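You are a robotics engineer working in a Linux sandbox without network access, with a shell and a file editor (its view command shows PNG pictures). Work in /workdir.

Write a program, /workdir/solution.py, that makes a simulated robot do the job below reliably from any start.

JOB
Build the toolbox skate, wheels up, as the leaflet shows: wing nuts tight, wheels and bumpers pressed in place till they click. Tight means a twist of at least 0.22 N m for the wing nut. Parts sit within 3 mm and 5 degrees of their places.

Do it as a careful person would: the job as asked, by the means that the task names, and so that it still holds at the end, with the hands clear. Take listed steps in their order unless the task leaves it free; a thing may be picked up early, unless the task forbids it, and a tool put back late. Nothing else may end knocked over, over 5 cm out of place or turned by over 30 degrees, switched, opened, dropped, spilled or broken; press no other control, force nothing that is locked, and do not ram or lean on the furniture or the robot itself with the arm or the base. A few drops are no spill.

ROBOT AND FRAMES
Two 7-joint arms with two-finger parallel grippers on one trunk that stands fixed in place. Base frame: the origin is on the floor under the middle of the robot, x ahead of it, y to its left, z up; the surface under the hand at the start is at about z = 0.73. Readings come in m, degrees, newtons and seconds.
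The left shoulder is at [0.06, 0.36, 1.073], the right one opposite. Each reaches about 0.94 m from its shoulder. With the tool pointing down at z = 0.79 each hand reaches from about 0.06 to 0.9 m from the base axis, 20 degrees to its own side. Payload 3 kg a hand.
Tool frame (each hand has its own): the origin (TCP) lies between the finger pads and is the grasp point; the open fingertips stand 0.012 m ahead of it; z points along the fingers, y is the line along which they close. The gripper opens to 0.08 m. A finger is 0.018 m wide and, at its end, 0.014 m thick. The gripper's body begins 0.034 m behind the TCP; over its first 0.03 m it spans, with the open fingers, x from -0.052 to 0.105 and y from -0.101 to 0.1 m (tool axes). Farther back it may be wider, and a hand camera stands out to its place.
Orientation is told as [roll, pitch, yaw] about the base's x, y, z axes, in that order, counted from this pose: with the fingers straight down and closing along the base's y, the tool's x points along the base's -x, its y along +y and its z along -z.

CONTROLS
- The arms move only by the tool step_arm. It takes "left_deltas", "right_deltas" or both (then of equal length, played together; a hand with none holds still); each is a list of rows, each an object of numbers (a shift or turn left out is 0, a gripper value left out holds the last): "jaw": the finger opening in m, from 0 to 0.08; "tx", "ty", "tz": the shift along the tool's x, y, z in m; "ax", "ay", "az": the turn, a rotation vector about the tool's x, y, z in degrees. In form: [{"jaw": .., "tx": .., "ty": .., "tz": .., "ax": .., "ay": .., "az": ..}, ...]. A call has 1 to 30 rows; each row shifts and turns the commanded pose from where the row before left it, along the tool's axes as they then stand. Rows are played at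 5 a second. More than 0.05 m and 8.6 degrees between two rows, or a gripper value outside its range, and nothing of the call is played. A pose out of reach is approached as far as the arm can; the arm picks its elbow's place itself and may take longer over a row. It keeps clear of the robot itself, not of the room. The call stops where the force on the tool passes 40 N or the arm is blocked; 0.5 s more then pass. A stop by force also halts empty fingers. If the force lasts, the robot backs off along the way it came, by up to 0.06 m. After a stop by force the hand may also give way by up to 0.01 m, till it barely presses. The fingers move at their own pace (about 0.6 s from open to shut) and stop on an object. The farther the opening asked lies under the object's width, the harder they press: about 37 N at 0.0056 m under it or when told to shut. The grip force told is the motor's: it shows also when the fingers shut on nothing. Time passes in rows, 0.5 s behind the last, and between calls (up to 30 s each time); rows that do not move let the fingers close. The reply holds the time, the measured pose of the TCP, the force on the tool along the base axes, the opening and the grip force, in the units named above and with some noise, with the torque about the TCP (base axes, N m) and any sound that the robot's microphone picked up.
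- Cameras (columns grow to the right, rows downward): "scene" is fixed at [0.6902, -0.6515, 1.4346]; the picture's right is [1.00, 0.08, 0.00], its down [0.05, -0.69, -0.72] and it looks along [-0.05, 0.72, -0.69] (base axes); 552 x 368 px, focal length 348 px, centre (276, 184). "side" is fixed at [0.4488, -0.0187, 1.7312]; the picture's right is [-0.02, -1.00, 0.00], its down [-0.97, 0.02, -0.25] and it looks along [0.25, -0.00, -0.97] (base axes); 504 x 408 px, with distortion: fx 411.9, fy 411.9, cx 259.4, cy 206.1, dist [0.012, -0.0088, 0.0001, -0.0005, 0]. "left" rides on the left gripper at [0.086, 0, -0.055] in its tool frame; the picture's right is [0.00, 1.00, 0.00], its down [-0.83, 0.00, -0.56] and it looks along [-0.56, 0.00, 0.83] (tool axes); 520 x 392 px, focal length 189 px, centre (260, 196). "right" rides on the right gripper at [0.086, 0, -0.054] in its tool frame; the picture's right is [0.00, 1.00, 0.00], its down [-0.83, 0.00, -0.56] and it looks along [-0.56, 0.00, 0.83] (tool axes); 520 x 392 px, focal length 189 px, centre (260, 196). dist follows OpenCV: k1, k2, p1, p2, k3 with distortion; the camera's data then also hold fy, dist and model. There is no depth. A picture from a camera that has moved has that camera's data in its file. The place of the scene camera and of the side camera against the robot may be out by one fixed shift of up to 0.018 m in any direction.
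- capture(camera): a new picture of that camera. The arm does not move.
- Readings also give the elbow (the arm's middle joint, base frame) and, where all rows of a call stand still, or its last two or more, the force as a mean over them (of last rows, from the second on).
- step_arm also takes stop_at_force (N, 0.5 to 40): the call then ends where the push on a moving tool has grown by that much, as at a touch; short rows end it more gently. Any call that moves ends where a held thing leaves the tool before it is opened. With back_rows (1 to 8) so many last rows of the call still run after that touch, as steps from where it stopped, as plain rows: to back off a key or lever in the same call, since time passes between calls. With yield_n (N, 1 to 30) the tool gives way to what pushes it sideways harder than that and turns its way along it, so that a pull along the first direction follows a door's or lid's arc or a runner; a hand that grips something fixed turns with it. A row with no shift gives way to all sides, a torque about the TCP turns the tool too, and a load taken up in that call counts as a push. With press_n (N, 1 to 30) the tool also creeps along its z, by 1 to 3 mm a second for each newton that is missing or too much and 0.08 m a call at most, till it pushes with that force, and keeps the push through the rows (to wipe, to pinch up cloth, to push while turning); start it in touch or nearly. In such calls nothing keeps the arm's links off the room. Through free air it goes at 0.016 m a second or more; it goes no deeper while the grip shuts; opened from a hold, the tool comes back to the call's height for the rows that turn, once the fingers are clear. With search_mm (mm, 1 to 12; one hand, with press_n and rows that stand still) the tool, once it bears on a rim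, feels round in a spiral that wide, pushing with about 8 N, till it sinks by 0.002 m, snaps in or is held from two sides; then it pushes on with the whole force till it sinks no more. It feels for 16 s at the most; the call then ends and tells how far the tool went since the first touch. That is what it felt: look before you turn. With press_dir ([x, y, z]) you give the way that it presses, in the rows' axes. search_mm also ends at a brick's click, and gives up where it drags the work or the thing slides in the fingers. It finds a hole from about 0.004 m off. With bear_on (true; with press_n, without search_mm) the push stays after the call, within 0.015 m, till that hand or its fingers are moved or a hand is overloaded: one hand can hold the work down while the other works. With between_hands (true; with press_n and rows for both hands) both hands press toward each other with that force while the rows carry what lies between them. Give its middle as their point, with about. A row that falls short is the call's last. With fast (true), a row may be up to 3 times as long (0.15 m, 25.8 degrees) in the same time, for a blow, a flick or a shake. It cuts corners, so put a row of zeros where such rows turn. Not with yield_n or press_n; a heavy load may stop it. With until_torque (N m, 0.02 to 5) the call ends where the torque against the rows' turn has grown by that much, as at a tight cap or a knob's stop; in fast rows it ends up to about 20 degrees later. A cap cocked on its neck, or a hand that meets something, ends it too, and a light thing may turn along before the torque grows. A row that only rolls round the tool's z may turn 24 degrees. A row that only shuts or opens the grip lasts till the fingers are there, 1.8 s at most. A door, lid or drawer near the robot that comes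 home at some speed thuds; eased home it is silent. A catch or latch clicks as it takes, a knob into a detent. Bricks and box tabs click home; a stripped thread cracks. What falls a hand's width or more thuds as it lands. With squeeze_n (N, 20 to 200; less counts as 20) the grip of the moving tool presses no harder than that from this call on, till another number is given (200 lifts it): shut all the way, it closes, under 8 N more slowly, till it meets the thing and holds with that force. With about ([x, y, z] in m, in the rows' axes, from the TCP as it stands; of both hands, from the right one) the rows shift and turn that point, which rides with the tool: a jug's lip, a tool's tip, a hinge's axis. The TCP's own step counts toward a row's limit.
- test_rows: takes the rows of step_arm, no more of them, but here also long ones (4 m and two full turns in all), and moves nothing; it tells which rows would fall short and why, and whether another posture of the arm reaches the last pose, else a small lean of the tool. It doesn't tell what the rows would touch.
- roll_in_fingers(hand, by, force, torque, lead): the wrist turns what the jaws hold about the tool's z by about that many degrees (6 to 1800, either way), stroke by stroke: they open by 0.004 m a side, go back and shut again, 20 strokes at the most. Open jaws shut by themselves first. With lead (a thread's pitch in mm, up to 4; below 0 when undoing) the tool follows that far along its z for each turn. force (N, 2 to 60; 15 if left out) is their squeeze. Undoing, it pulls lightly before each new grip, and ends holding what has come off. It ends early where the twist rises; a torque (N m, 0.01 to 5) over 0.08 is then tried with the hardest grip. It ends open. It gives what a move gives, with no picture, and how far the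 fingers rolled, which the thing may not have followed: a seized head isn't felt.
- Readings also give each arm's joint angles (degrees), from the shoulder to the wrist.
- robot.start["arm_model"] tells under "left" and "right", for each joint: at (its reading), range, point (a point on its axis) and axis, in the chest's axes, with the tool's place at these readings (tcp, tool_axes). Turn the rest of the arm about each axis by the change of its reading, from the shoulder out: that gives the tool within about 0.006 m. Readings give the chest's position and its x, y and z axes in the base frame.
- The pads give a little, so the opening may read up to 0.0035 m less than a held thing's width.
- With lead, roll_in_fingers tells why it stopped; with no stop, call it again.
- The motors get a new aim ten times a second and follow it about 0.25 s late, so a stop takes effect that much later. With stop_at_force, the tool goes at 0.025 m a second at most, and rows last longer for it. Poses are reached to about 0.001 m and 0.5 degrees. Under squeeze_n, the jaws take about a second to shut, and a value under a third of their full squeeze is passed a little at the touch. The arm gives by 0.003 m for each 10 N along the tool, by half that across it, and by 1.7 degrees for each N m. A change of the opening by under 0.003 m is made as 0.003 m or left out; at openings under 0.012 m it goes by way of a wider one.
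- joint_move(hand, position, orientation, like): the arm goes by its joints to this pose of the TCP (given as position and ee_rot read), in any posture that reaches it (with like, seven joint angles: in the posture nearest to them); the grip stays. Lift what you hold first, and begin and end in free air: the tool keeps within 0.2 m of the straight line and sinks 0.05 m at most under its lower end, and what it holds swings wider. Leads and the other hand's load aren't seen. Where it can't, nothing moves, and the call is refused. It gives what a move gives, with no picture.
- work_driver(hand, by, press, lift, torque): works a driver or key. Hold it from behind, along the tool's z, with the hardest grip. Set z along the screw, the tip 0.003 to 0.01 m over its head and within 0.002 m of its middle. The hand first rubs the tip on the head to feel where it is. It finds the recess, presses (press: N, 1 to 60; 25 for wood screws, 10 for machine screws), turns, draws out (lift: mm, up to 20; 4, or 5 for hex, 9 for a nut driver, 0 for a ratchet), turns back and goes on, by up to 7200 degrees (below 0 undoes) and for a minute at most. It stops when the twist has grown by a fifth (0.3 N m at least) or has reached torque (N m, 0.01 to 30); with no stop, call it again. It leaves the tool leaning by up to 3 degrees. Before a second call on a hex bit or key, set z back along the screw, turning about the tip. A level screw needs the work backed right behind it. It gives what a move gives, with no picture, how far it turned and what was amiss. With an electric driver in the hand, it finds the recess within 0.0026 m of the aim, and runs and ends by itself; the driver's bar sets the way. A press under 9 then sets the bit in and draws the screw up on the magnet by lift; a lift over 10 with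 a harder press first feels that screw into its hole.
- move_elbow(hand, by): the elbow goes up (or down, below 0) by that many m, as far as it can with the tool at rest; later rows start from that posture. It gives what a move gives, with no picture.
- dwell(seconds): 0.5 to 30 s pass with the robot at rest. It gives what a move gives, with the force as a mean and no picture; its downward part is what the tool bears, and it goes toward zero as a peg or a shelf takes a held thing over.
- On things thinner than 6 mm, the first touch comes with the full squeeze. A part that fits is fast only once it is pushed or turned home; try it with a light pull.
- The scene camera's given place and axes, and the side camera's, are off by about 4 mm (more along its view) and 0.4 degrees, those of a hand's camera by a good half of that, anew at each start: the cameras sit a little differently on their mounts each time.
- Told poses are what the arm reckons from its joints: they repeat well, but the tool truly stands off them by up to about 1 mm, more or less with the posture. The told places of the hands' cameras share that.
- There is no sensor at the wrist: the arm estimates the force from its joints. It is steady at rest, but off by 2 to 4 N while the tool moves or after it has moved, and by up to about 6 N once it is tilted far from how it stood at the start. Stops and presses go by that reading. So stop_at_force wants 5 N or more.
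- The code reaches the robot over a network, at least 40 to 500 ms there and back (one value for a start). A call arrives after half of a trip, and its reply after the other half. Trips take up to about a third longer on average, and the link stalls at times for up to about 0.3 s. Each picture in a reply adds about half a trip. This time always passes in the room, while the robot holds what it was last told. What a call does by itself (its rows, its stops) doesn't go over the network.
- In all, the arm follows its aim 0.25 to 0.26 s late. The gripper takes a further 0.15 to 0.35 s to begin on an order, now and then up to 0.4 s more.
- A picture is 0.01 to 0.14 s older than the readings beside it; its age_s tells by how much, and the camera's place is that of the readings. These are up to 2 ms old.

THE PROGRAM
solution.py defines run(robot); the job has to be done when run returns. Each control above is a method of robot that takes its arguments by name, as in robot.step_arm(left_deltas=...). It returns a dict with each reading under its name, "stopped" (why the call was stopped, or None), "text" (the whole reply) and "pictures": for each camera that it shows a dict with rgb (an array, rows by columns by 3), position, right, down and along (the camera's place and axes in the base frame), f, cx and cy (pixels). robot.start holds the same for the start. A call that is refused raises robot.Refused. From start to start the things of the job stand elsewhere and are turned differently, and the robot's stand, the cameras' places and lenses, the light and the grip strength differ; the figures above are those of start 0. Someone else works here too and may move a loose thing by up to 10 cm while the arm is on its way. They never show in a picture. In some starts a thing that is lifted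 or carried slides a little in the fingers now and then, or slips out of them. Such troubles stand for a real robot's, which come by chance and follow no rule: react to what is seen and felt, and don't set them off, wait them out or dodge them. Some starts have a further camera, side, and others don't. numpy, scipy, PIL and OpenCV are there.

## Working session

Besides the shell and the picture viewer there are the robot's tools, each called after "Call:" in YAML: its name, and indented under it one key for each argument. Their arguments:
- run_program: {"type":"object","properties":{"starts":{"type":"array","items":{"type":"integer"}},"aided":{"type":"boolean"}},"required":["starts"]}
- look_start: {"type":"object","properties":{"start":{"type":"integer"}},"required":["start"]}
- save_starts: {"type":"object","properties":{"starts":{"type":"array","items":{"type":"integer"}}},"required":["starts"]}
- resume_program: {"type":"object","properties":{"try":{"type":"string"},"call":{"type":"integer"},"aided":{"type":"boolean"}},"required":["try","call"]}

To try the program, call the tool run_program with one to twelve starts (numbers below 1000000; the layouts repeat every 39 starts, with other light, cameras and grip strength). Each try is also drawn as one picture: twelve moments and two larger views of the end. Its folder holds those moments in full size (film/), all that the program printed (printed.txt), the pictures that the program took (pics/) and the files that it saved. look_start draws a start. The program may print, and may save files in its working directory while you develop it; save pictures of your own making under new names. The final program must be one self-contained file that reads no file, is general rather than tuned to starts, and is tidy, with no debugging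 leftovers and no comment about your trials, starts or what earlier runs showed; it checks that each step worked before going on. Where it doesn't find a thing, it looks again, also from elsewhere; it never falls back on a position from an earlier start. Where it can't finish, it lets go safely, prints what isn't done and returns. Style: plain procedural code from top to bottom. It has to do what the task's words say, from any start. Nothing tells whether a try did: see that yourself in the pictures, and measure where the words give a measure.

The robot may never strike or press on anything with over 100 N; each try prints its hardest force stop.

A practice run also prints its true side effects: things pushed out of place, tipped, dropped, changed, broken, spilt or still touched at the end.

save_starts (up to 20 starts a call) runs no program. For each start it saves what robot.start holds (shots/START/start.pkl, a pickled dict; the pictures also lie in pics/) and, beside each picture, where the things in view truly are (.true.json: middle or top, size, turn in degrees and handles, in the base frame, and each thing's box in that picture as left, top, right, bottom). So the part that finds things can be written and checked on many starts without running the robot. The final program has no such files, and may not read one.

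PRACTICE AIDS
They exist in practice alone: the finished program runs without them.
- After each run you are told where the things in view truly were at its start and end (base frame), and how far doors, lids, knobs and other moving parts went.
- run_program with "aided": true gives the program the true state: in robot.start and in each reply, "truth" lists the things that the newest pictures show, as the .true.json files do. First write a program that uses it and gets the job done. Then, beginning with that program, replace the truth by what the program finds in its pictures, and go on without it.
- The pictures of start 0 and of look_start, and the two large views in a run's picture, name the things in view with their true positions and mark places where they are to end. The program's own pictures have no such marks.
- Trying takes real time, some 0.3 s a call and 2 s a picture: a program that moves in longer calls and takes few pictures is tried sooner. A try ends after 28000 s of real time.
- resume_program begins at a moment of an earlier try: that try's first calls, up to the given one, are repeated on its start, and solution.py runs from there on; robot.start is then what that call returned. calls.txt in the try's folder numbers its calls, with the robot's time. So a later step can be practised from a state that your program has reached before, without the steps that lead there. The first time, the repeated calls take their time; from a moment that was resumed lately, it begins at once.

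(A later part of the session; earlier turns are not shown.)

```bash
cd /workdir && ls -la && ls src w runs && wc -l src/*.py solution.py
```

```text
total 124
drwxr-xr-x  9 agent agent  4096 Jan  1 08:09 .
drwxr-xr-x 22 root  root   4096 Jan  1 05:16 ..
drwxr-xr-x  2 agent agent  4096 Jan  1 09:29 __pycache__
drwxr-xr-x  2 agent agent  4096 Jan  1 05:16 pics
drwxr-xr-x 13 agent agent  4096 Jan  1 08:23 runs
drwxr-xr-x 41 agent agent  4096 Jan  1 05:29 shots
-rw-r--r--  1 agent agent 88758 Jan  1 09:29 solution.py
drwxr-xr-x  2 agent agent  4096 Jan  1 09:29 src
drwxr-xr-x  3 agent agent  4096 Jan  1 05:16 start0
drwxr-xr-x  2 agent agent  4096 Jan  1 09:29 w
runs:
003_start0
004_start0
005_start0
006_start0
007_start0
008_start0
009_start21
009_start3
009_start31
009_start5
010_start0

src:
a_shapes.py
b_vision.py
c_find.py
d_room.py
e_move.py
f_plan.py
g_handle.py
h_run.py

w:
a.txt
b.txt
base.py
bird.py
build.sh
dev.py
e1.py
e2.py
e3.py
e4.py
exp1.py
fixed0.pkl
fixed1.pkl
jt.py
lg.py
logger.py
m.png
m2.png
meas.py
meas2.py
meas3.py
meas4.py
mont.py
o0
o1
sub.py
sv21.png
sv3.png
sv31.png
sv5.png
t.py
t10.py
t2.py
t3.py
t4.py
t5.py
t6.py
t7.py
t8.py
t9.py
tail.py
trk.py
up.py
v1.py
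xdeck.npy
   209 src/a_shapes.py
   253 src/b_vision.py
   256 src/c_find.py
   115 src/d_room.py
   329 src/e_move.py
   243 src/f_plan.py
   354 src/g_handle.py
    64 src/h_run.py
  1863 solution.py
  3686 total
```

```bash
cd /workdir && cat src/a_shapes.py src/b_vision.py
```

```text
"""Builds the toolbox skate in the leaflet's order: forks, wing nuts, wheels, corner bumpers.

The parts are found by fitting their outlines to the pictures of the hand cameras. Each is taken with
a grip that also suits its place on the deck; where there is none, it is set down and taken afresh.
Poses are 4 x 4 matrices in the base frame. Lengths are in m, but the parts' dimensions are in mm.
"""
from itertools import combinations

import cv2
import numpy as np
from scipy.spatial import ConvexHull
from scipy.spatial.transform import Rotation

MM = 0.001
TABLE = 0.73
DECK_TOP = TABLE + 8 * MM
HANDS = ("left", "right")
KINDS = ("fork", "wing nut", "wheel", "bumper")
inv = np.linalg.inv
norm = np.linalg.norm

# What is known of the robot and the room; filled in as the job goes on.
state = {}


class Failed(Exception):
    """A step did not work; it may be tried again."""


# ---------------------------------------------------------------- poses

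def frame(position=(0, 0, 0), roll=0, pitch=0, yaw=0):
    pose = np.eye(4)
    pose[:3, :3] = Rotation.from_euler("xyz", [roll, pitch, yaw], degrees=True).as_matrix()
    pose[:3, 3] = position
    return pose


def twist(shift_and_turn):
    pose = np.eye(4)
    pose[:3, :3] = cv2.Rodrigues(np.array(shift_and_turn[3:6], float))[0]
    pose[:3, 3] = shift_and_turn[:3]
    return pose


def shifted(pose, shift):
    pose = pose.copy()
    pose[..., :3, 3] += shift
    return pose


def raised(pose, height):
    return shifted(pose, (0, 0, height))


def apply(pose, points):
    return points @ pose[:3, :3].T + pose[:3, 3]


def distance(a, b):
    return norm(a[..., :3, 3] - b[..., :3, 3], axis=-1)


def angle(a, b):
    trace = (a[..., :3, :3] * b[..., :3, :3]).sum((-1, -2))
    return np.degrees(np.arccos(np.clip((trace - 1) / 2, -1, 1)))


def yaw_of(pose):
    return np.degrees(np.arctan2(pose[1, 0], pose[0, 0]))


def tilt_of(poses):
    """How far the z axis is from pointing up (degrees)."""
    return np.degrees(np.arccos(np.clip(poses[..., 2, 2], -1, 1)))


def unit(vectors):
    return vectors / np.maximum(norm(vectors, axis=-1, keepdims=True), 1e-12)


DOWN = frame(pitch=180)


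# ---------------------------------------------------------------- shapes

def box(x, y, z):
    return np.array([(i, j, k) for i in x for j in y for k in z], float)


def prism(outline, y):
    return np.array([(x, j, z) for x, z in outline for j in y], float)


def ring(radius, z, centre=(0, 0), n=24):
    a = np.arange(n) * 2 * np.pi / n
    return np.c_[centre[0] + radius * np.cos(a), centre[1] + radius * np.sin(a), np.full(n, z)]


def lathe(profile, centre=(0, 0), n=24):
    return np.vstack([ring(radius, z, centre, n) for radius, z in profile])


def shape(solids, marks=(), step=1.5):
    """A body of convex solids, with its edges sampled. Marks are (closed line, normal's z) on its faces."""
    solids = [np.array(corners, float) * MM for corners in solids]
    edges, planes = [], []
    for corners in solids:
        hull = ConvexHull(corners)
        planes.append(np.unique(hull.equations.round(6), axis=0))
        for i, triangle in enumerate(hull.simplices):
            for k, j in enumerate(hull.neighbors[i]):
                first, second = hull.equations[i, :3], hull.equations[j, :3]
                if j > i and first @ second < 0.9999:
                    edges.append((*corners[np.delete(triangle, k)], first, second, first @ second < 0.7))
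    for line, up in marks:
        line = np.array(line, float) * MM
        edges += [(a, b, (0, 0, up), (0, 0, up), True) for a, b in zip(line, np.roll(line, 1, axis=0))]
    samples = []
    for a, b, first, second, sharp in edges:
        length = norm(b - a) / (step * MM)
        n = max(1, round(length))
        samples += [np.r_[a + (b - a) * (i + 0.5) / n, unit(b - a), first, second, sharp, length / n]
                    for i in range(n)]
    samples = np.array(samples)
    touched = sum((samples[:, :3] @ p[:, :3].T + p[:, 3]).max(1) < 0.05 * MM for p in planes)
    corners = np.vstack(solids)
    return dict(solids=solids, planes=planes, samples=samples[touched < 2], corners=corners,
                middle=(corners.min(0) + corners.max(0)) / 2)


def fork_shape():
    """Origin: under the axle, at the locating hole; x points away from the tail."""
    solids = [box((-72, 20), (-18, 18), (0, 3.5))]
    for side in (1, -1):
        cheek = (side * 14.8, side * 18)
        solids.append(prism([(-20, 3.5), (20, 3.5), (15, 30.5), (-15, 30.5)], cheek))
        for k in (1, -1):
            prong = [(15, 30.5), (11, 43), (7, 43), (4.5, 39.8), (4.5, 30.5)]
            solids.append(prism([(k * x, z) for x, z in prong], cheek))
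    return shape(solids, [(ring(4.55, z, (x, 0), 16), up) for x in (0, -58) for z, up in ((3.5, 1), (0, -1))], 2)


def nut_shape():
    """Origin: the middle of the foot; the wings lie along x."""
    wing = [(8.4, 0.6), (17.4, 11.4), (16.9, 18.4), (12.25, 18.6), (6.1, 9)]
    solids = [lathe([(8.3, 0), (8.3, 9.5)])] + [prism([(k * x, z) for x, z in wing], (-1.55, 1.55)) for k in (1, -1)]
    return shape(solids, [(ring(4.4, 9.5, n=16), 1), (ring(4.4, 0, n=16), -1)], 1.2)


def wheel_shape():
    """Origin: the middle; the axle lies along z."""
    tread = [(22 + 3 * np.cos(a), k * (8 + 3 * np.sin(a))) for a in np.radians([0, 30, 60, 90]) for k in (1, -1)]
    solids = [lathe(tread, n=48), lathe([(3.75, -20), (3.75, 20)], n=12)]
    return shape(solids, [(ring(17.7, k * 11.2, n=36), k) for k in (1, -1)], 2.5)


def bumper_shape():
    """Origin: the middle of the foot."""
    body = lathe([(17, 0), (17, 11.5), (15.5, 14)], n=48)
    return shape([body], [(ring(5.25, 14, n=16), 1), (ring(5.25, 0, n=16), -1)], 2)


def deck_shape():
    """Origin: the middle of the top; the long side lies along y."""
    corners = [(i, j) for i in (1, -1) for j in (1, -1)]
    solids = [np.vstack([lathe([(12, 0), (12, -4)], (63 * i, 158 * j)) for i, j in corners])]
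    for i, j in corners:
        for x, y, radius, height in ((41, 55, 4, 13.5), (41, 113, 3.5, 8.3), (63, 158, 5, 12.3)):
            solids.append(lathe([(radius, 0), (radius, height - 1), (radius - 1, height)], (i * x, j * y), 12))
    return shape(solids, step=2.5)


def leaflet_shape():
    """Origin: the middle of the lower edge; x runs up the sheet. The marks are its panels and a dark drawing."""
    panels = [(8, 139, -201, -49.5), (8, 139, 101, 201), (139, 269, -201, -101), (139, 269, 0, 101), (37, 93, -192, -58)]
    marks = [([(a, c, 0), (b, c, 0), (b, d, 0), (a, d, 0)], 1) for a, b, c, d in panels]
    return shape([box((0, 299), (-210, 210), (-1, 0))], marks, 6)


SHAPES = {
    "fork": fork_shape(),
    "wing nut": nut_shape(),
    "wheel": wheel_shape(),
    "bumper": bumper_shape(),
    "deck": deck_shape(),
    "tray": shape([box((-28, 28), (-130, 130), (0, 5))]
                  + [box((16 * k, 28 * k), (-130, 130), (5, 12)) for k in (1, -1)], step=5),
    "leaflet": leaflet_shape(),
}


def resting(kind, roll=0, pitch=0, height=0):
    """The pose of a part that rests, turned like this, on the table at the base frame's origin."""
    pose = frame(roll=roll, pitch=pitch)
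    middle = apply(pose, SHAPES[kind]["middle"])
    lowest = apply(pose, SHAPES[kind]["corners"])[:, 2].min()
    return shifted(pose, (-middle[0], -middle[1], TABLE + height * MM - lowest))


def middle_of(kind, pose):
    return apply(pose, SHAPES[kind]["middle"])


def finger_solids(opening):
    """The two fingers in the tool frame, in m."""
    finger = np.vstack([box((-9.5, 9.5), (0, 14), [12]), box((-10.5, 10.5), (0, 16), [-9]),
                        box((-13, 13), (0, 28), [-36])]) * MM
    return [(finger + (0, opening / 2, 0)) * (1, k, 1) for k in (1, -1)]


# ---------------------------------------------------------------- pictures

def told_camera(picture):
    u, _, v = np.linalg.svd(np.array([picture["right"], picture["down"], picture["along"]]).T)
    pose = np.eye(4)
    pose[:3, :3], pose[:3, 3] = u @ v, picture["position"]
    return pose


def camera(view):
    return view["told"] @ state["mount error"][view["hand"]]


def to_pixels(view, points):
    """Points in the camera's frame as (column, row)."""
    return view["centre"] + view["f"] * points[..., :2] / np.maximum(points[..., 2:], 0.005)


def project(view, points):
    return to_pixels(view, apply(inv(camera(view)), points))


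def pixel_values(image, pixels):
    """The image at these pixels; zero outside it."""
    columns = np.clip(np.rint(pixels[..., 0]), -1, image.shape[1]).astype(int)
    rows = np.clip(np.rint(pixels[..., 1]), -1, image.shape[0]).astype(int)
    inside = (columns >= 0) & (columns < image.shape[1]) & (rows >= 0) & (rows < image.shape[0])
    return image[rows * inside, columns * inside] * inside


def silhouette(view, solids, margin=0):
    """The pixels that convex solids (base frame) cover."""
    mask = np.zeros(view["lab"].shape[:2], np.uint8)
    to_camera = inv(camera(view))
    for corners in solids:
        corners = apply(to_camera, corners)
        if corners[:, 2].min() > 0.01:
            outline = cv2.convexHull(np.rint(to_pixels(view, corners) * 8).astype(np.int32))
            cv2.fillConvexPoly(mask, outline, 1, shift=3)
    return cv2.dilate(mask, disc(margin)) > 0


def disc(radius):
    size = 2 * int(round(radius)) + 1
    return cv2.getStructuringElement(cv2.MORPH_ELLIPSE, (size, size))


def solids_at(kind, pose):
    return [apply(pose, corners) for corners in SHAPES[kind]["solids"]]


def make_view(picture, hand, opening):
    """Prepares a picture: its colours, how strong its edges are in 12 directions, and its unhidden part."""
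    rgb = picture["rgb"].astype(np.float32)
    lab = cv2.GaussianBlur(cv2.cvtColor(rgb / 255, cv2.COLOR_RGB2Lab), (0, 0), 0.6)
    log = np.log(cv2.GaussianBlur(rgb, (0, 0), 0.8) + 4)
    across = cv2.Sobel(lab, cv2.CV_32F, 1, 0) / 4
    down = cv2.Sobel(lab, cv2.CV_32F, 0, 1) / 4
    grain = np.median(np.sqrt((across ** 2 + down ** 2).sum(2)))
    slopes = [norm(across * np.float32(np.cos(a)) + down * np.float32(np.sin(a)), axis=2)
              for a in np.arange(12) * np.pi / 12]
    edges = [np.maximum(slopes[i] - slopes[i - 6], 0) / (slopes[i] + slopes[i - 6] + 3 * grain + 1) for i in range(12)]
    told = told_camera(picture)
    view = dict(hand=hand, told=told, tool=told @ inv(state["mount"][hand]), f=picture["f"], lab=lab, grain=grain,
                centre=np.array([picture["cx"], picture["cy"]]) - 0.5, edges=np.array(edges, np.float32),
                warm=log[..., 0] - log[..., 2], red=log[..., 0] - log[..., 1], light=log.mean(2), opening=opening)
    mask_hand(view)
    return view


def mask_hand(view):
    palm = box((-21, 21), (-102, 102), (-34.5, -60)) * MM
    solids = [apply(view["tool"], corners) for corners in finger_solids(view["opening"]) + [palm]]
    view["clear"] = ~silhouette(view, solids, 2 if view["hand"] in state["calibrated"] else 12)
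    view["clear"][:4] = view["clear"][:, :4] = view["clear"][:, -4:] = False


def add_colours(view):
    """Marks the pixels that have each kind's colour, judged against the table's own."""
    warm, red, deck_light = state["table colour"][view["hand"]]
    plain = (abs(view["warm"] - warm - 0.025) < 0.08) & (abs(view["red"] - red) < 0.06) & view["clear"]
    small = cv2.resize(np.dstack([plain * (view["warm"] - warm), plain]), None, fx=0.125, fy=0.125,
                       interpolation=cv2.INTER_AREA)
    drift = cv2.resize(cv2.GaussianBlur(small, (0, 0), 5), plain.shape[::-1])
    warm = view["warm"] - warm - drift[..., 0] / (drift[..., 1] + 0.05)
    red = view["red"] - red
    orange = (warm > 0.45) & (red > 0.45)
    yellow = (warm > 0.5) & (red < 0.4) & (warm > 2.5 * red)
    steel = (warm < -0.08) & (warm > -0.5) & (abs(red + 0.03) < 0.12) & (view["light"] > deck_light + 0.2)
    view["colour"] = {"fork": steel, "wing nut": yellow, "wheel": orange, "bumper": yellow,
                      "tray": (warm > 0.25) & ~orange,
                      "table": (warm > -0.07) & (warm < 0.25) & (abs(red) < 0.12)}


def hiding(view, things):
    """A copy of the view without the pixels that these (kind, pose) cover."""
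    solids = [corners for kind, pose in things for corners in solids_at(kind, pose)]
    return dict(view, clear=view["clear"] & ~silhouette(view, solids, 2))


# ---------------------------------------------------------------- fitting outlines

def visible_edges(kind, eye):
    """The edge samples of a shape that are seen from a point in its frame: points, directions, weights."""
    samples = SHAPES[kind]["samples"]
    sight = eye - samples[:, :3]
    first, second = (sight * samples[:, 6:9]).sum(1) > 0, (sight * samples[:, 9:12]).sum(1) > 0
    samples = samples[(first != second) | (first & (samples[:, 12] > 0))]
    for planes in SHAPES[kind]["planes"]:
        depth = samples[:, :3] @ planes[:, :3].T + planes[:, 3] + 0.15 * MM
        rate = (eye - samples[:, :3]) @ planes[:, :3].T
        crossing = -depth / np.where(abs(rate) < 1e-12, 1e-12, rate)
        samples = samples[np.where(rate < 0, crossing, 0).max(1) >= np.where(rate >= 0, crossing, 1).min(1)]
    return samples[:, :3], samples[:, 3:6], samples[:, 13]


def outline(view, kind, pose):
    """The edges that the view should show: model points, pixels, normals in the picture, weights."""
    to_camera = inv(camera(view)) @ pose
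    points, directions, weights = visible_edges(kind, inv(to_camera)[:3, 3])
    in_camera = apply(to_camera, points)
    pixels = to_pixels(view, in_camera)
    along = to_pixels(view, apply(to_camera, points + directions * 0.1 * MM)) - pixels
    weights = weights * np.minimum(norm(along, axis=1) * in_camera[:, 2] / (view["f"] * 0.1 * MM), 1)
    ahead = in_camera[:, 2] > 0.02
    return points[ahead], pixels[ahead], unit(along[ahead, ::-1] * (-1, 1)), weights[ahead]


def direction_bins(normals):
    return np.rint(np.arctan2(normals[:, 1], normals[:, 0]) * 12 / np.pi).astype(int) % 12


def nearest_edges(view, pixels, normals, reach):
    """How far along each normal the picture's own edge lies, and how sure that is."""
    steps = np.arange(-reach - 1, reach + 1.01, 0.5)
    along = normals[:, ::-1] * (-1, 1)
    profile = 0
    for aside in (-0.8, 0, 0.8):
        at = (pixels[:, None] + steps[:, None] * normals[:, None] + aside * along[:, None]).astype(np.float32)
        profile = profile + cv2.remap(view["lab"], at[..., 0], at[..., 1], cv2.INTER_CUBIC,
                                      borderMode=cv2.BORDER_REPLICATE) / 3
    slope, steps = norm(profile[:, 2:] - profile[:, :-2], axis=2), steps[1:-1]
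    peaks = (slope[:, 1:-1] >= slope[:, :-2]) & (slope[:, 1:-1] > slope[:, 2:])
    merit = peaks * np.sqrt(slope[:, 1:-1]) * np.exp(-0.5 * (steps[1:-1] / (0.6 * reach)) ** 2)
    best, each = merit.argmax(1) + 1, np.arange(len(merit))
    a, b, c = slope[each, best - 1], slope[each, best], slope[each, best + 1]
    offsets = steps[best] + 0.25 * (a - c) / np.minimum(a - 2 * b + c, -1e-6)
    return offsets, peaks.any(1) * b ** 2 / (b ** 2 + (2 + view["grain"]) ** 2)


def fit(kind, start, views, spread, reaches=(4, 3, 2, 2, 1.5), axes=np.eye(4)):
    """Moves a shape till its edges meet those of the views.

    Spread tells how far it may be off: three shifts (mm) along and three turns (degrees) about the axes.
    With six more values the mount of the views' camera is corrected as well.
    """
    spread = np.maximum(spread, 0.01) * np.resize([MM] * 3 + [np.pi / 180] * 3, len(spread))
    pivot = shifted(axes, middle_of(kind, start) - axes[:3, 3])
    local = inv(pivot) @ start
    hand = views[0]["hand"]
    mount = state["mount error"][hand]
    x = np.zeros(len(spread))
    nudges = np.vstack([np.zeros(len(x)), np.eye(len(x)) * 1e-5])
    for reach in reaches:
        poses = np.array([pivot @ twist(x + nudge) @ local for nudge in nudges])
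        mounts = np.array([inv(twist((x + nudge)[6:])) @ twist(x[6:]) if len(x) > 6 else np.eye(4) for nudge in nudges])
        rates, offsets, weights = [], [], []
        for view in views:
            points, pixels, normals, weight = outline(view, kind, poses[0])
            seen = pixel_values(view["clear"], pixels)
            if seen.any():
                offset, sure = nearest_edges(view, pixels[seen], normals[seen], reach)
                moved = np.array([to_pixels(view, apply(m, points[seen])) for m in mounts @ inv(camera(view)) @ poses])
                rates.append(((moved[1:] - moved[0]) * normals[seen]).sum(2).T / 1e-5)
                offsets.append(offset)
                weights.append(weight[seen] * sure)
        if not rates:
            break
        rates, offsets, weights = np.vstack(rates), np.concatenate(offsets), np.concatenate(weights)
        change = np.zeros(len(x))
        for _ in range(6):
            weighted = rates.T * weights / (1 + ((offsets - rates @ change) * 3 / reach) ** 2) ** 2
            change = np.linalg.solve(weighted @ rates + np.diag(spread ** -2), weighted @ offsets - x / spread ** 2)
        x = x + change
        if len(x) > 6:
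            state["mount error"][hand] = mount @ twist(x[6:])
    return pivot @ twist(x) @ local


def edge_support(view, kind, pose):
    """How well the view shows the shape's edges there (0 to 1), and the share of them that it can show."""
    _, pixels, normals, weights = outline(view, kind, pose)
    seen = pixel_values(view["clear"], pixels)
    if not seen.any():
        return 0.0, 0.0
    pixels, normals = pixels[seen], normals[seen]
    offsets, _ = nearest_edges(view, pixels, normals, 2)
    at = np.clip(np.rint(pixels + offsets[:, None] * normals).astype(int), 0, np.array(view["clear"].shape[::-1]) - 1)
    strength = view["edges"][direction_bins(normals), at[:, 1], at[:, 0]]
    support = np.minimum(strength / 0.4, 1) / (1 + (offsets / 1.1) ** 4)
    return np.average(support, weights=weights[seen] + 1e-9), weights[seen].sum() / (weights.sum() + 1e-9)


def colour_support(view, kind, pose):
    """How well the shape's silhouette there agrees with a patch of the kind's colour (0 to 1)."""
    body = silhouette(view, solids_at(kind, pose))
    colour = view["colour"][kind]
    inner = body & view["clear"]
    if not inner.any():
        return 0.0
    near, far = (cv2.dilate(body.astype(np.uint8), disc(radius)) > 0 for radius in (2, 5))
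    rim = far & ~near & view["clear"]
    filled = min(colour[inner].mean() / (0.48 if kind in ("wheel", "fork") else 0.75), 1)
    return filled * (1 - colour[rim].sum() / max(rim.sum(), 1))


def support(kind, pose, views, coloured=True):
    """How surely the views show the shape there (0 to 1); zero if they show too little of the place."""
    total = weight = 0
    for view in views:
        edges, share = edge_support(view, kind, pose)
        if share > 0.25:
            total += share * edges * (np.sqrt(colour_support(view, kind, pose)) if coloured else 1)
            weight += share
    return total / weight if weight > 0.3 else 0.0


def match(kind, poses, views, radius, step, plane=np.eye(3)[:2]):
    """Slides each pose over a patch of a plane and gives its best place, the best matches first."""
    ticks = np.arange(-radius, radius + 1e-6, step) * MM
    shifts = np.array([(x, y) for x in ticks for y in ticks]) @ plane
    found = []
    for view in views:
        if "soft edges" not in view:
            soft = [cv2.GaussianBlur(cv2.dilate(np.minimum(edge, 0.6), disc(1)), (0, 0), 0.8) for edge in view["edges"]]
            view["soft edges"] = np.array(soft)
    for pose in poses:
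        total, weight = np.zeros(len(shifts)), np.zeros(len(shifts))
        for view in views:
            points, _, normals, weights = outline(view, kind, pose)
            some = slice(0, None, 1 + len(points) // 120)
            to_camera = inv(camera(view))
            moved = apply(to_camera @ pose, points[some]) + (shifts @ to_camera[:3, :3].T)[:, None]
            at = np.clip(np.rint(to_pixels(view, moved)), 0, np.array(view["clear"].shape[::-1]) - 1).astype(int)
            seen = view["clear"][at[..., 1], at[..., 0]]
            weights = weights[some] / (weights[some].sum() + 1e-9)
            total += (view["soft edges"][direction_bins(normals[some]), at[..., 1], at[..., 0]] * seen) @ weights
            weight += seen @ weights
        scores = total / (weight + 0.15 * len(views))
        found.append((scores.max(), shifted(pose, shifts[scores.argmax()])))
    return [pose for _, pose in sorted(found, key=lambda item: -item[0])]
```

```bash
cd /workdir && cat src/c_find.py src/d_room.py
```

```text
# ---------------------------------------------------------------- finding things

SURE = 0.46
CELL = 2.5 * MM
GRID = np.stack(np.meshgrid(np.arange(0.05, 1.2, CELL), np.arange(-1.0, 1.0, CELL), indexing="ij"), -1)
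CORNERS = [(1, 1), (1, -1), (-1, 1), (-1, -1)]

# The places on the deck, far ones first.
FORK_PLACES = [frame((41 * MM * i, 113 * MM * j, 0), yaw=90 * j) for i, j in CORNERS]
PLACES = {
    "fork": FORK_PLACES,
    "wing nut": [place @ frame((-58 * MM, 0, 3.5 * MM)) for place in FORK_PLACES],
    "wheel": [place @ frame((0, 0, 34.6 * MM), roll=90) for place in FORK_PLACES],
    "bumper": [frame((63 * MM * i, 158 * MM * j, 0)) for i, j in CORNERS],
}

# How a loose part may rest: its pose, and the turns about the vertical that make it look different.
RESTS = {
    "fork": [(resting("fork"), range(0, 360, 8))],
    "wing nut": [(resting("wing nut"), range(0, 180, 12))],
    "wheel": [(resting("wheel"), [0]), (resting("wheel", height=6), [0]),
              (resting("wheel", pitch=13), range(0, 360, 45)), (resting("wheel", pitch=26), range(0, 360, 30)),
              (resting("wheel", pitch=90), range(0, 180, 12)), (resting("wheel", pitch=90, height=5), range(0, 180, 12))],
    "bumper": [(resting("bumper"), [0])],
}

# The turns under which a part looks the same, and turns that cover all ways to lie.
SPINS = np.array([frame(yaw=yaw) for yaw in range(0, 360, 15)])
SYMMETRIES = {"fork": SPINS[:1], "wing nut": SPINS[::12], "bumper": SPINS,
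              "wheel": np.vstack([SPINS, frame(roll=180) @ SPINS])}
TUMBLES = np.vstack([frame(pitch=np.degrees(np.arccos(z)), yaw=137.5 * i) @ SPINS
                     for i, z in enumerate(np.linspace(1, -1, 150))])

# The size of a part's patch of colour (mm), and the kinds that have such a colour too.
PATCH = {"fork": 16, "wing nut": 6, "wheel": 16, "bumper": 9}
ALIKE = {"fork": ("fork", "wheel"), "wing nut": ("wing nut", "bumper"), "wheel": ("wheel",),
         "bumper": ("wing nut", "bumper")}


def from_above(views, images, height):
    """The mean of the views' images on a level plane, near views counting most, and where any shows it."""
    points = np.dstack([GRID, np.full(GRID.shape[:2], height)]).astype(np.float32)
    total = weight = 0
    for view, image in zip(views, images):
        in_camera = apply(inv(camera(view)).astype(np.float32), points)
        pixels = to_pixels(view, in_camera)
        share = pixel_values(view["clear"], pixels) * (in_camera[..., 2] > 0.03) / (in_camera ** 2).sum(2)
        total = total + share * pixel_values(image, pixels)
        weight = weight + share
    return (total / np.maximum(weight, 1e-6)).astype(np.float32), weight > 0


def in_frame(pose):
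    """The grid's cells as x and y along a level thing's own axes."""
    ahead = unit(pose[:2, 1] @ [[0, -1], [1, 0]])
    offset = GRID - pose[:2, 3]
    return offset @ ahead, offset @ (-ahead[1], ahead[0])


def smooth(image, radius):
    return cv2.GaussianBlur(image, (0, 0), radius * MM / CELL)


def peaks(image, count, apart, floor):
    image, found = image.copy(), []
    while len(found) < count and image.max() > floor:
        found.append(GRID[np.unravel_index(image.argmax(), image.shape)])
        image[norm(GRID - found[-1], axis=2) < apart * MM] = floor
    return found


def best_fit(kind, poses, views, radius, step, spread, tries=3, coloured=True):
    """The support and the pose of the best fit that starts from the best matches of these poses."""
    fits = [fit(kind, pose, views, spread) for pose in match(kind, poses, views, radius, step)[:tries]]
    return max(((support(kind, pose, views, coloured), pose) for pose in fits), key=lambda item: item[0])


def find_deck(views):
    """The deck is a dark oblong of its size with a brighter border all round."""
    light, seen = from_above(views, [view["light"] - np.median(view["light"]) for view in views], DECK_TOP)
    dark = cv2.blur(light, (110, 40))
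    sides = [np.roll(cv2.blur(light, (90, 8)), k * 42, 0) for k in (1, -1)]
    sides += [np.roll(cv2.blur(light, (8, 40)), k * 80, 1) for k in (1, -1)]
    contrast = (np.mean(sides, axis=0) + np.min(sides, axis=0) - 2 * dark) * seen
    best = (0, None)
    for x, y in peaks(contrast, 3, 120, 0.2):
        poses = [frame((x, y, DECK_TOP), yaw=yaw) for yaw in range(-30, 31, 3)]
        best = max(best, best_fit("deck", poses, views, 40, 4, (10, 10, 0, 0, 0, 3), 1, False), key=lambda item: item[0])
    return best[1] if best[0] > 0.3 else None


def learn_table_colour(views):
    """Notes the table's colour round the deck, and the deck's brightness, in this hand's camera."""
    x, y = in_frame(state["deck"])
    on_deck = (abs(x) < 0.07) & (abs(y) < 0.16)
    around = (abs(y) < 0.33) & (x < 0.1) & (x > -0.25) & ((abs(x) > 0.09) | (abs(y) > 0.185))
    colour = []
    for name, where in (("warm", around), ("red", around), ("light", on_deck)):
        image, seen = from_above(views, [view[name] for view in views], TABLE)
        colour.append(np.median(image[where & seen]))
    state["table colour"][views[0]["hand"]] = colour


def map_table(views):
    """Notes which cells show bare table, and how far the table goes."""
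    bare, _ = from_above(views, [view["colour"]["table"] for view in views], TABLE)
    bare = (bare > 0.4) & (abs(GRID - state["deck"][:2, 3] + (0.05, 0)) < (0.42, 0.75)).all(2)
    _, labels, sizes, _ = cv2.connectedComponentsWithStats(cv2.erode(bare.astype(np.uint8), disc(3)))
    cells = np.argwhere(labels == 1 + sizes[1:, cv2.CC_STAT_AREA].argmax())[:, ::-1].astype(np.int32)
    state["table"] = cv2.fillConvexPoly(np.zeros(bare.shape, np.uint8), cv2.convexHull(cells), 1) > 0
    state["bare"] = bare


def map_clutter():
    """Whatever lies on the table besides the things of the job."""
    state["clutter"] = np.zeros(GRID.shape[:2], bool)
    known = (make_room(things_about())["heights"] > TABLE + 1 * MM).astype(np.uint8)
    other = state["table"] & ~state["bare"] & (cv2.dilate(known, disc(12)) == 0)
    state["clutter"] = cv2.dilate(cv2.morphologyEx(other.astype(np.uint8), cv2.MORPH_OPEN, disc(1)), disc(2)) > 0


def calibrate(views):
    """Corrects the mount of a hand's camera by making its views of the deck agree."""
    for reaches in ((8, 6, 5, 4), (4, 3, 2, 2, 1.5)):
        state["deck"] = fit("deck", state["deck"], views, (10, 10, 0.05, 0, 0, 2, 3, 3, 3, 0.4, 0.4, 0.4), reaches)
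    state["calibrated"].add(views[0]["hand"])
    for view in views:
        mask_hand(view)


def find_tray(views):
    wood, _ = from_above(views, [view["colour"]["tray"] for view in views], TABLE + 8 * MM)
    wood[norm(GRID - state["deck"][:2, 3], axis=2) > 0.35] = 0
    best = (0, None)
    for x, y in peaks(cv2.blur(wood, (104, 26)), 1, 100, 0.2):
        poses = [frame((x, y, TABLE), yaw=yaw) for yaw in range(-30, 31, 2)]
        best = best_fit("tray", poses, views, 36, 3, (10, 10, 0, 0, 0, 3), 2, False)
    return best[1] if best[0] > 0.2 else None


def find_leaflet(views):
    """The leaflet leans back behind the deck, about square to it."""
    behind = state["deck"] @ frame((0.25, 0, -2 * MM))
    poses = [behind @ frame((x, y, 0), pitch=-60, yaw=yaw)
             for x in (-0.03, 0.03) for y in (-0.06, 0, 0.06) for yaw in np.arange(-6, 6.1, 1.5)]
    near = sorted(views, key=lambda view: -edge_support(view, "leaflet", behind @ frame(pitch=-60))[1])[:4]
    score, pose = best_fit("leaflet", poses, near, 30, 3, (10, 10, 0, 0, 1, 2), 6, False)
    return pose if score > 0.2 else None


def nearest_views(views, point, count):
    """The views that show a point largest."""
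    showing = [view for view in views if pixel_values(view["clear"], project(view, point))
               and apply(inv(camera(view)), point)[2] > 0.03]
    return sorted(showing, key=lambda view: norm(camera(view)[:3, 3] - point))[:count]


def mounted_parts():
    return [(kind, state["deck"] @ PLACES[kind][i]) for kind in KINDS for i in state["mounted"][kind]]


def known_parts(without=None):
    return mounted_parts() + [(part["kind"], part["pose"]) for part in state["loose"] if part is not without]


def missing(kind):
    """How many parts of a kind are not accounted for."""
    held = state["held"] is not None and state["held"]["kind"] == kind
    return 4 - held - sum(other == kind for other, _ in known_parts())


def unexplained(kind, views):
    """The views without the known parts that could be taken for this kind."""
    alike = [(other, pose) for other, pose in known_parts() if other in ALIKE[kind]]
    return [hiding(view, alike) for view in views]


def colour_spots(kind, views, count, around=None):
    """Points on the table where the views show a patch of the kind's colour and size, the clearest first."""
    height = middle_of(kind, RESTS[kind][0][0])[2] if kind != "fork" else TABLE + 8 * MM
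    evidence = from_above(views, [view["colour"][kind] for view in views], height)[0] * state["table"]
    evidence = smooth(evidence, PATCH[kind]) - 0.8 * smooth(evidence, 2.2 * PATCH[kind])
    evidence[~state["table"] | (norm(GRID - state["deck"][:2, 3], axis=2) > 0.66)] = 0
    if state["leaflet"] is not None:
        x, y = in_frame(state["leaflet"])
        evidence[(x > 0) & (abs(y) < 0.21)] = 0
    if around is not None:
        evidence[norm(GRID - around[:2], axis=2) > 0.22] = 0
    return [np.r_[spot, height] for spot in peaks(evidence, count, 2.6 * PATCH[kind], 0.04)]


def fit_resting(kind, views, spot):
    """The support and the pose of a part that rests in a usual way near a spot."""
    near = nearest_views(views, spot, 3)
    if not near:
        return 0.0, None
    poses = [frame(spot * (1, 1, 0), yaw=yaw) @ pose for pose, yaws in RESTS[kind] for yaw in yaws]
    radius, step = {"fork": (27, 3), "wing nut": (6, 1.5), "wheel": (12, 2), "bumper": (6, 2)}[kind]
    return best_fit(kind, poses, near, radius, step, (6, 6, 3, 8, 8, 8) if kind == "wheel" else (6, 6, 0.3, 0.3, 0.3, 10))


def colour_volume(kind, views, spot):
    """A cube of cells over a spot, with the share of the views that show the kind's colour at each."""
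    ticks = np.arange(-48, 48) * 2 * MM
    cells = np.stack(np.meshgrid(spot[0] + ticks, spot[1] + ticks, TABLE + 0.04 + ticks, indexing="ij"), -1)
    volume = 0
    for view in views:
        colour = cv2.GaussianBlur(view["colour"][kind].astype(np.float32), (0, 0), 1.2)
        volume = volume + pixel_values(np.where(view["clear"], colour, 0.4), project(view, cells)) / len(views)
    return cells, (volume * (cells[..., 2] > TABLE - 2 * MM)).astype(np.float32)


def fit_tumbled(kind, views, spot):
    """The support and the pose of a part that may lie in any way near a spot, from near views of several sides."""
    cells, volume = colour_volume(kind, views, spot)
    points = SHAPES[kind]["samples"][:, :3]
    points = points[norm(points[:, :2], axis=1) > 17 * MM] if kind == "wheel" else points
    points = points[np.linspace(0, len(points) - 1, 70).astype(int)]
    pivot, size = points.mean(0), np.ptp(points, axis=0).max()
    near = norm(cells[..., :2] - spot[:2], axis=3) < 0.4 * size + 0.012
    weights = np.maximum(volume * near - 0.75 * volume[near].max(), 0) + 1e-12
    centre = np.array([np.average(index, weights=weights) for index in np.indices(volume.shape)])
    ticks = np.arange(-8, 9, 2) if kind == "fork" else np.arange(-3, 4)
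    shifts = np.rint(box(ticks, ticks, ticks[1:-1]) + centre).astype(int)
    strides = np.array(volume.strides) // volume.itemsize
    turns = TUMBLES[::24] if kind in ("wheel", "bumper") else TUMBLES
    found = []
    for turn in turns:
        offsets = np.rint(apply(turn, points - pivot) / (2 * MM)).astype(int)
        scores = volume.take(offsets @ strides + (shifts @ strides)[:, None], mode="clip").mean(1)
        at = cells[0, 0, 0] + shifts[scores.argmax()] * 2 * MM
        found.append((scores.max(), shifted(turn @ frame(-pivot), at)))
    starts = []
    for _, pose in sorted(found, key=lambda item: -item[0])[:400]:
        if len(starts) < 14 and all(angle(pose @ SYMMETRIES[kind], other).min() > 22 for other in starts):
            starts.append(pose)
    fits = [fit(kind, pose, views, (5, 5, 5, 12, 12, 12), (8, 6, 4, 3, 2, 2, 1.5)) for pose in starts]
    return max(((support(kind, pose, views), pose) for pose in fits), key=lambda item: item[0])


def add_part(kind, score, pose):
    """Notes a loose part, unless there is a known one in its place."""
    apart = [norm(middle_of(kind, pose) - middle_of(other, at)) - (0.025 if other == kind == "fork" else 0.014)
             for other, at in known_parts() if other in ALIKE[kind]]
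    if missing(kind) > 0 and min(apart, default=1) > 0:
        state["loose"].append(dict(kind=kind, pose=pose, score=score))


def list_parts(kind, views):
    """Notes the loose parts of a kind that the views show resting in a usual way."""
    found = [fit_resting(kind, views, spot) for spot in colour_spots(kind, views, 20)]
    for score, pose in sorted(found, key=lambda item: -item[0]):
        if score > 0.3:
            add_part(kind, score, pose)


# ---------------------------------------------------------------- reach and clearance

UPPER_ARM, FOREARM, FOREARM_BEND = 0.3266, 0.3928, np.radians(12.1)
WRIST_BACK, WRIST_ASIDE, LINK_RADIUS = 0.207, 0.088, 0.058
FULL_STRETCH = 0.716

# The hand's body as boxes in the tool frame (mm): palm, side box, camera in three steps, its rod, flange.
BODY = [((-21, 21), (-102, 102), (-100, -34)), ((-52, -21), (-18, 18), (-82, -43)),
        ((74, 91), (-15, 15), (-76, -44)), ((91, 100), (-15, 15), (-78, -52)), ((100, 109), (-15, 15), (-78, -61)),
        ((21, 90), (-8, 8), (-90, -58)), ((-62, 62), (-62, 62), (-160, -105))]


def posture(hand, poses):
    """For tool poses, with the elbow up: the arm's stretch, its last three joint angles, points on its links."""
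    shoulder = state["shoulder"][hand]
    z = poses[:, :3, 2]
    back = poses[:, :3, 3] - WRIST_BACK * z
    forearm = unit(back - shoulder)
    for _ in range(6):
        outward = unit(forearm - z * (forearm * z).sum(1, keepdims=True))
        wrist = back - WRIST_ASIDE * outward
        stretch = norm(wrist - shoulder, axis=1)
        line = unit(wrist - shoulder)
        across = unit(np.cross((0, 0, 1), line))
        cosine = (stretch ** 2 + FOREARM ** 2 - UPPER_ARM ** 2) / (2 * stretch * FOREARM)
        dip = (np.arccos(np.clip(cosine, -1, 1)) + FOREARM_BEND)[:, None]
        forearm = line * np.cos(dip) + np.cross(across, line) * np.sin(dip)
    hinge = np.cross(outward, z)
    roll = np.arctan2((np.cross(across, hinge) * forearm).sum(1), (across * hinge).sum(1))
    bend = np.arccos(np.clip((forearm * z).sum(1), -1, 1))
    spin = np.arctan2(-(poses[:, :3, 1] * outward).sum(1), -(poses[:, :3, 0] * outward).sum(1))
    spin = np.degrees(spin) * state["spin sense"][hand]
    lowest = np.mean(state["spin range"][hand]) - 180
    links = np.stack([back, wrist, wrist + 0.07 * hinge, wrist - 0.07 * hinge, wrist - 0.12 * forearm,
                      wrist - 0.24 * forearm], 1)
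    return stretch, np.degrees(roll), np.degrees(bend), (spin - lowest) % 360 + lowest, links


def strain(hand, poses):
    """What these tool poses cost the arm; infinite where it can't take them."""
    stretch, roll, bend, spin, _ = posture(hand, poses)
    low, high = state["spin range"][hand]
    spare = np.minimum(spin - low, high - spin)
    able = (stretch < FULL_STRETCH) & (stretch > 0.27) & (abs(roll) < 115) & (bend > 14) & (bend < 170) & (spare > 7)
    cost = ((np.maximum(stretch - 0.68, 0) / 0.02) ** 2 + np.maximum(abs(roll) - 45, 0) / 40 + np.maximum(30 - bend, 0) / 15
            + np.maximum(25 - spare, 0) / 15)
    return np.where(able, cost, np.inf)


def things_about(without=None):
    things = [(name, state[name]) for name in ("deck", "tray", "leaflet") if state[name] is not None]
    return things + known_parts(without)


def make_room(things):
    """What the hands must keep off: a map of heights, and points on the things' edges."""
    heights = np.where(state["clutter"], TABLE + 35 * MM, TABLE).astype(np.float32)
    rim = state["clutter"] & (cv2.erode(state["clutter"].astype(np.uint8), disc(1)) == 0)
    points = [np.c_[GRID[rim], heights[rim]][::2]]
    for kind, pose in things:
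        samples = SHAPES[kind]["samples"]
        placed = apply(pose, samples[:, :3])
        points.append(placed[np.unique(np.rint(placed / (4 * MM)), axis=0, return_index=True)[1]])
        for corners, planes in zip(solids_at(kind, pose), SHAPES[kind]["planes"]):
            planes = planes @ inv(pose)
            (i, j), (k, m) = cell_of(corners.min(0)), cell_of(corners.max(0)) + 1
            rise = np.where(abs(planes[:, 2]) < 1e-6, 1e-6, planes[:, 2])
            level = -(GRID[i:k, j:m] @ planes[:, :2].T + planes[:, 3]) / rise
            top, bottom = np.where(rise > 0, level, np.inf).min(2), np.where(rise < 0, level, -np.inf).max(2)
            heights[i:k, j:m] = np.maximum(heights[i:k, j:m], np.where(top >= bottom, top, 0))
    return dict(heights=heights, points=np.vstack(points).astype(np.float32))


def cell_of(points):
    return np.clip(np.rint((points[..., :2] - GRID[0, 0]) / CELL).astype(int), 0, np.array(GRID.shape[:2]) - 1)


def height_over(room, points):
    cells = cell_of(points)
    return points[..., 2] - room["heights"][cells[..., 0], cells[..., 1]]


def box_gaps(boxes, points):
    """The least distance of the points from each box; below zero inside."""
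    outside = abs(points[:, None] - boxes.mean(2)) - np.diff(boxes)[..., 0] / 2
    return (norm(np.maximum(outside, 0), axis=2) + np.minimum(outside.max(2), 0)).min(0, initial=1)


def hand_boxes(opening, held=None):
    """The hand as boxes in the tool frame (m): four for the fingers, then its body and what it holds."""
    half = opening / 2 / MM
    fingers = [((-x, x), sorted((k * half, k * (half + thick))), z) for k in (1, -1)
               for x, thick, z in ((9, 14, (-9, 12)), (12, 24, (-34, -9)))]
    boxes = np.array(fingers + BODY) * MM
    if held is not None:
        corners = apply(inv(held["grip"]), SHAPES[held["kind"]]["corners"])
        boxes = np.vstack([boxes, [np.c_[corners.min(0), corners.max(0)]]])
    return boxes


def clearance(hand, poses, boxes, room):
    """The room left round hand and arm at each tool pose (m), less what their outline may be off by."""
    corners = np.array([box(*sides) for sides in boxes])
    links = posture(hand, poses)[4]
    gaps = []
    for pose, centres in zip(poses, links):
        near = room["points"][norm(room["points"] - pose[:3, 3], axis=1) < 0.22]
        beside = box_gaps(boxes, apply(inv(pose), near))
        above = height_over(room, apply(pose, corners)).min(1)
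        arm = min(norm(room["points"][::3, None] - centres, axis=2).min(), height_over(room, centres).min())
        gaps.append(min(beside[:4].min(), 5 * above[:4].min(), beside[4:].min() - 2 * MM, above[4:].min() - 2 * MM,
                        arm - LINK_RADIUS - 5 * MM))
    return np.array(gaps)
```

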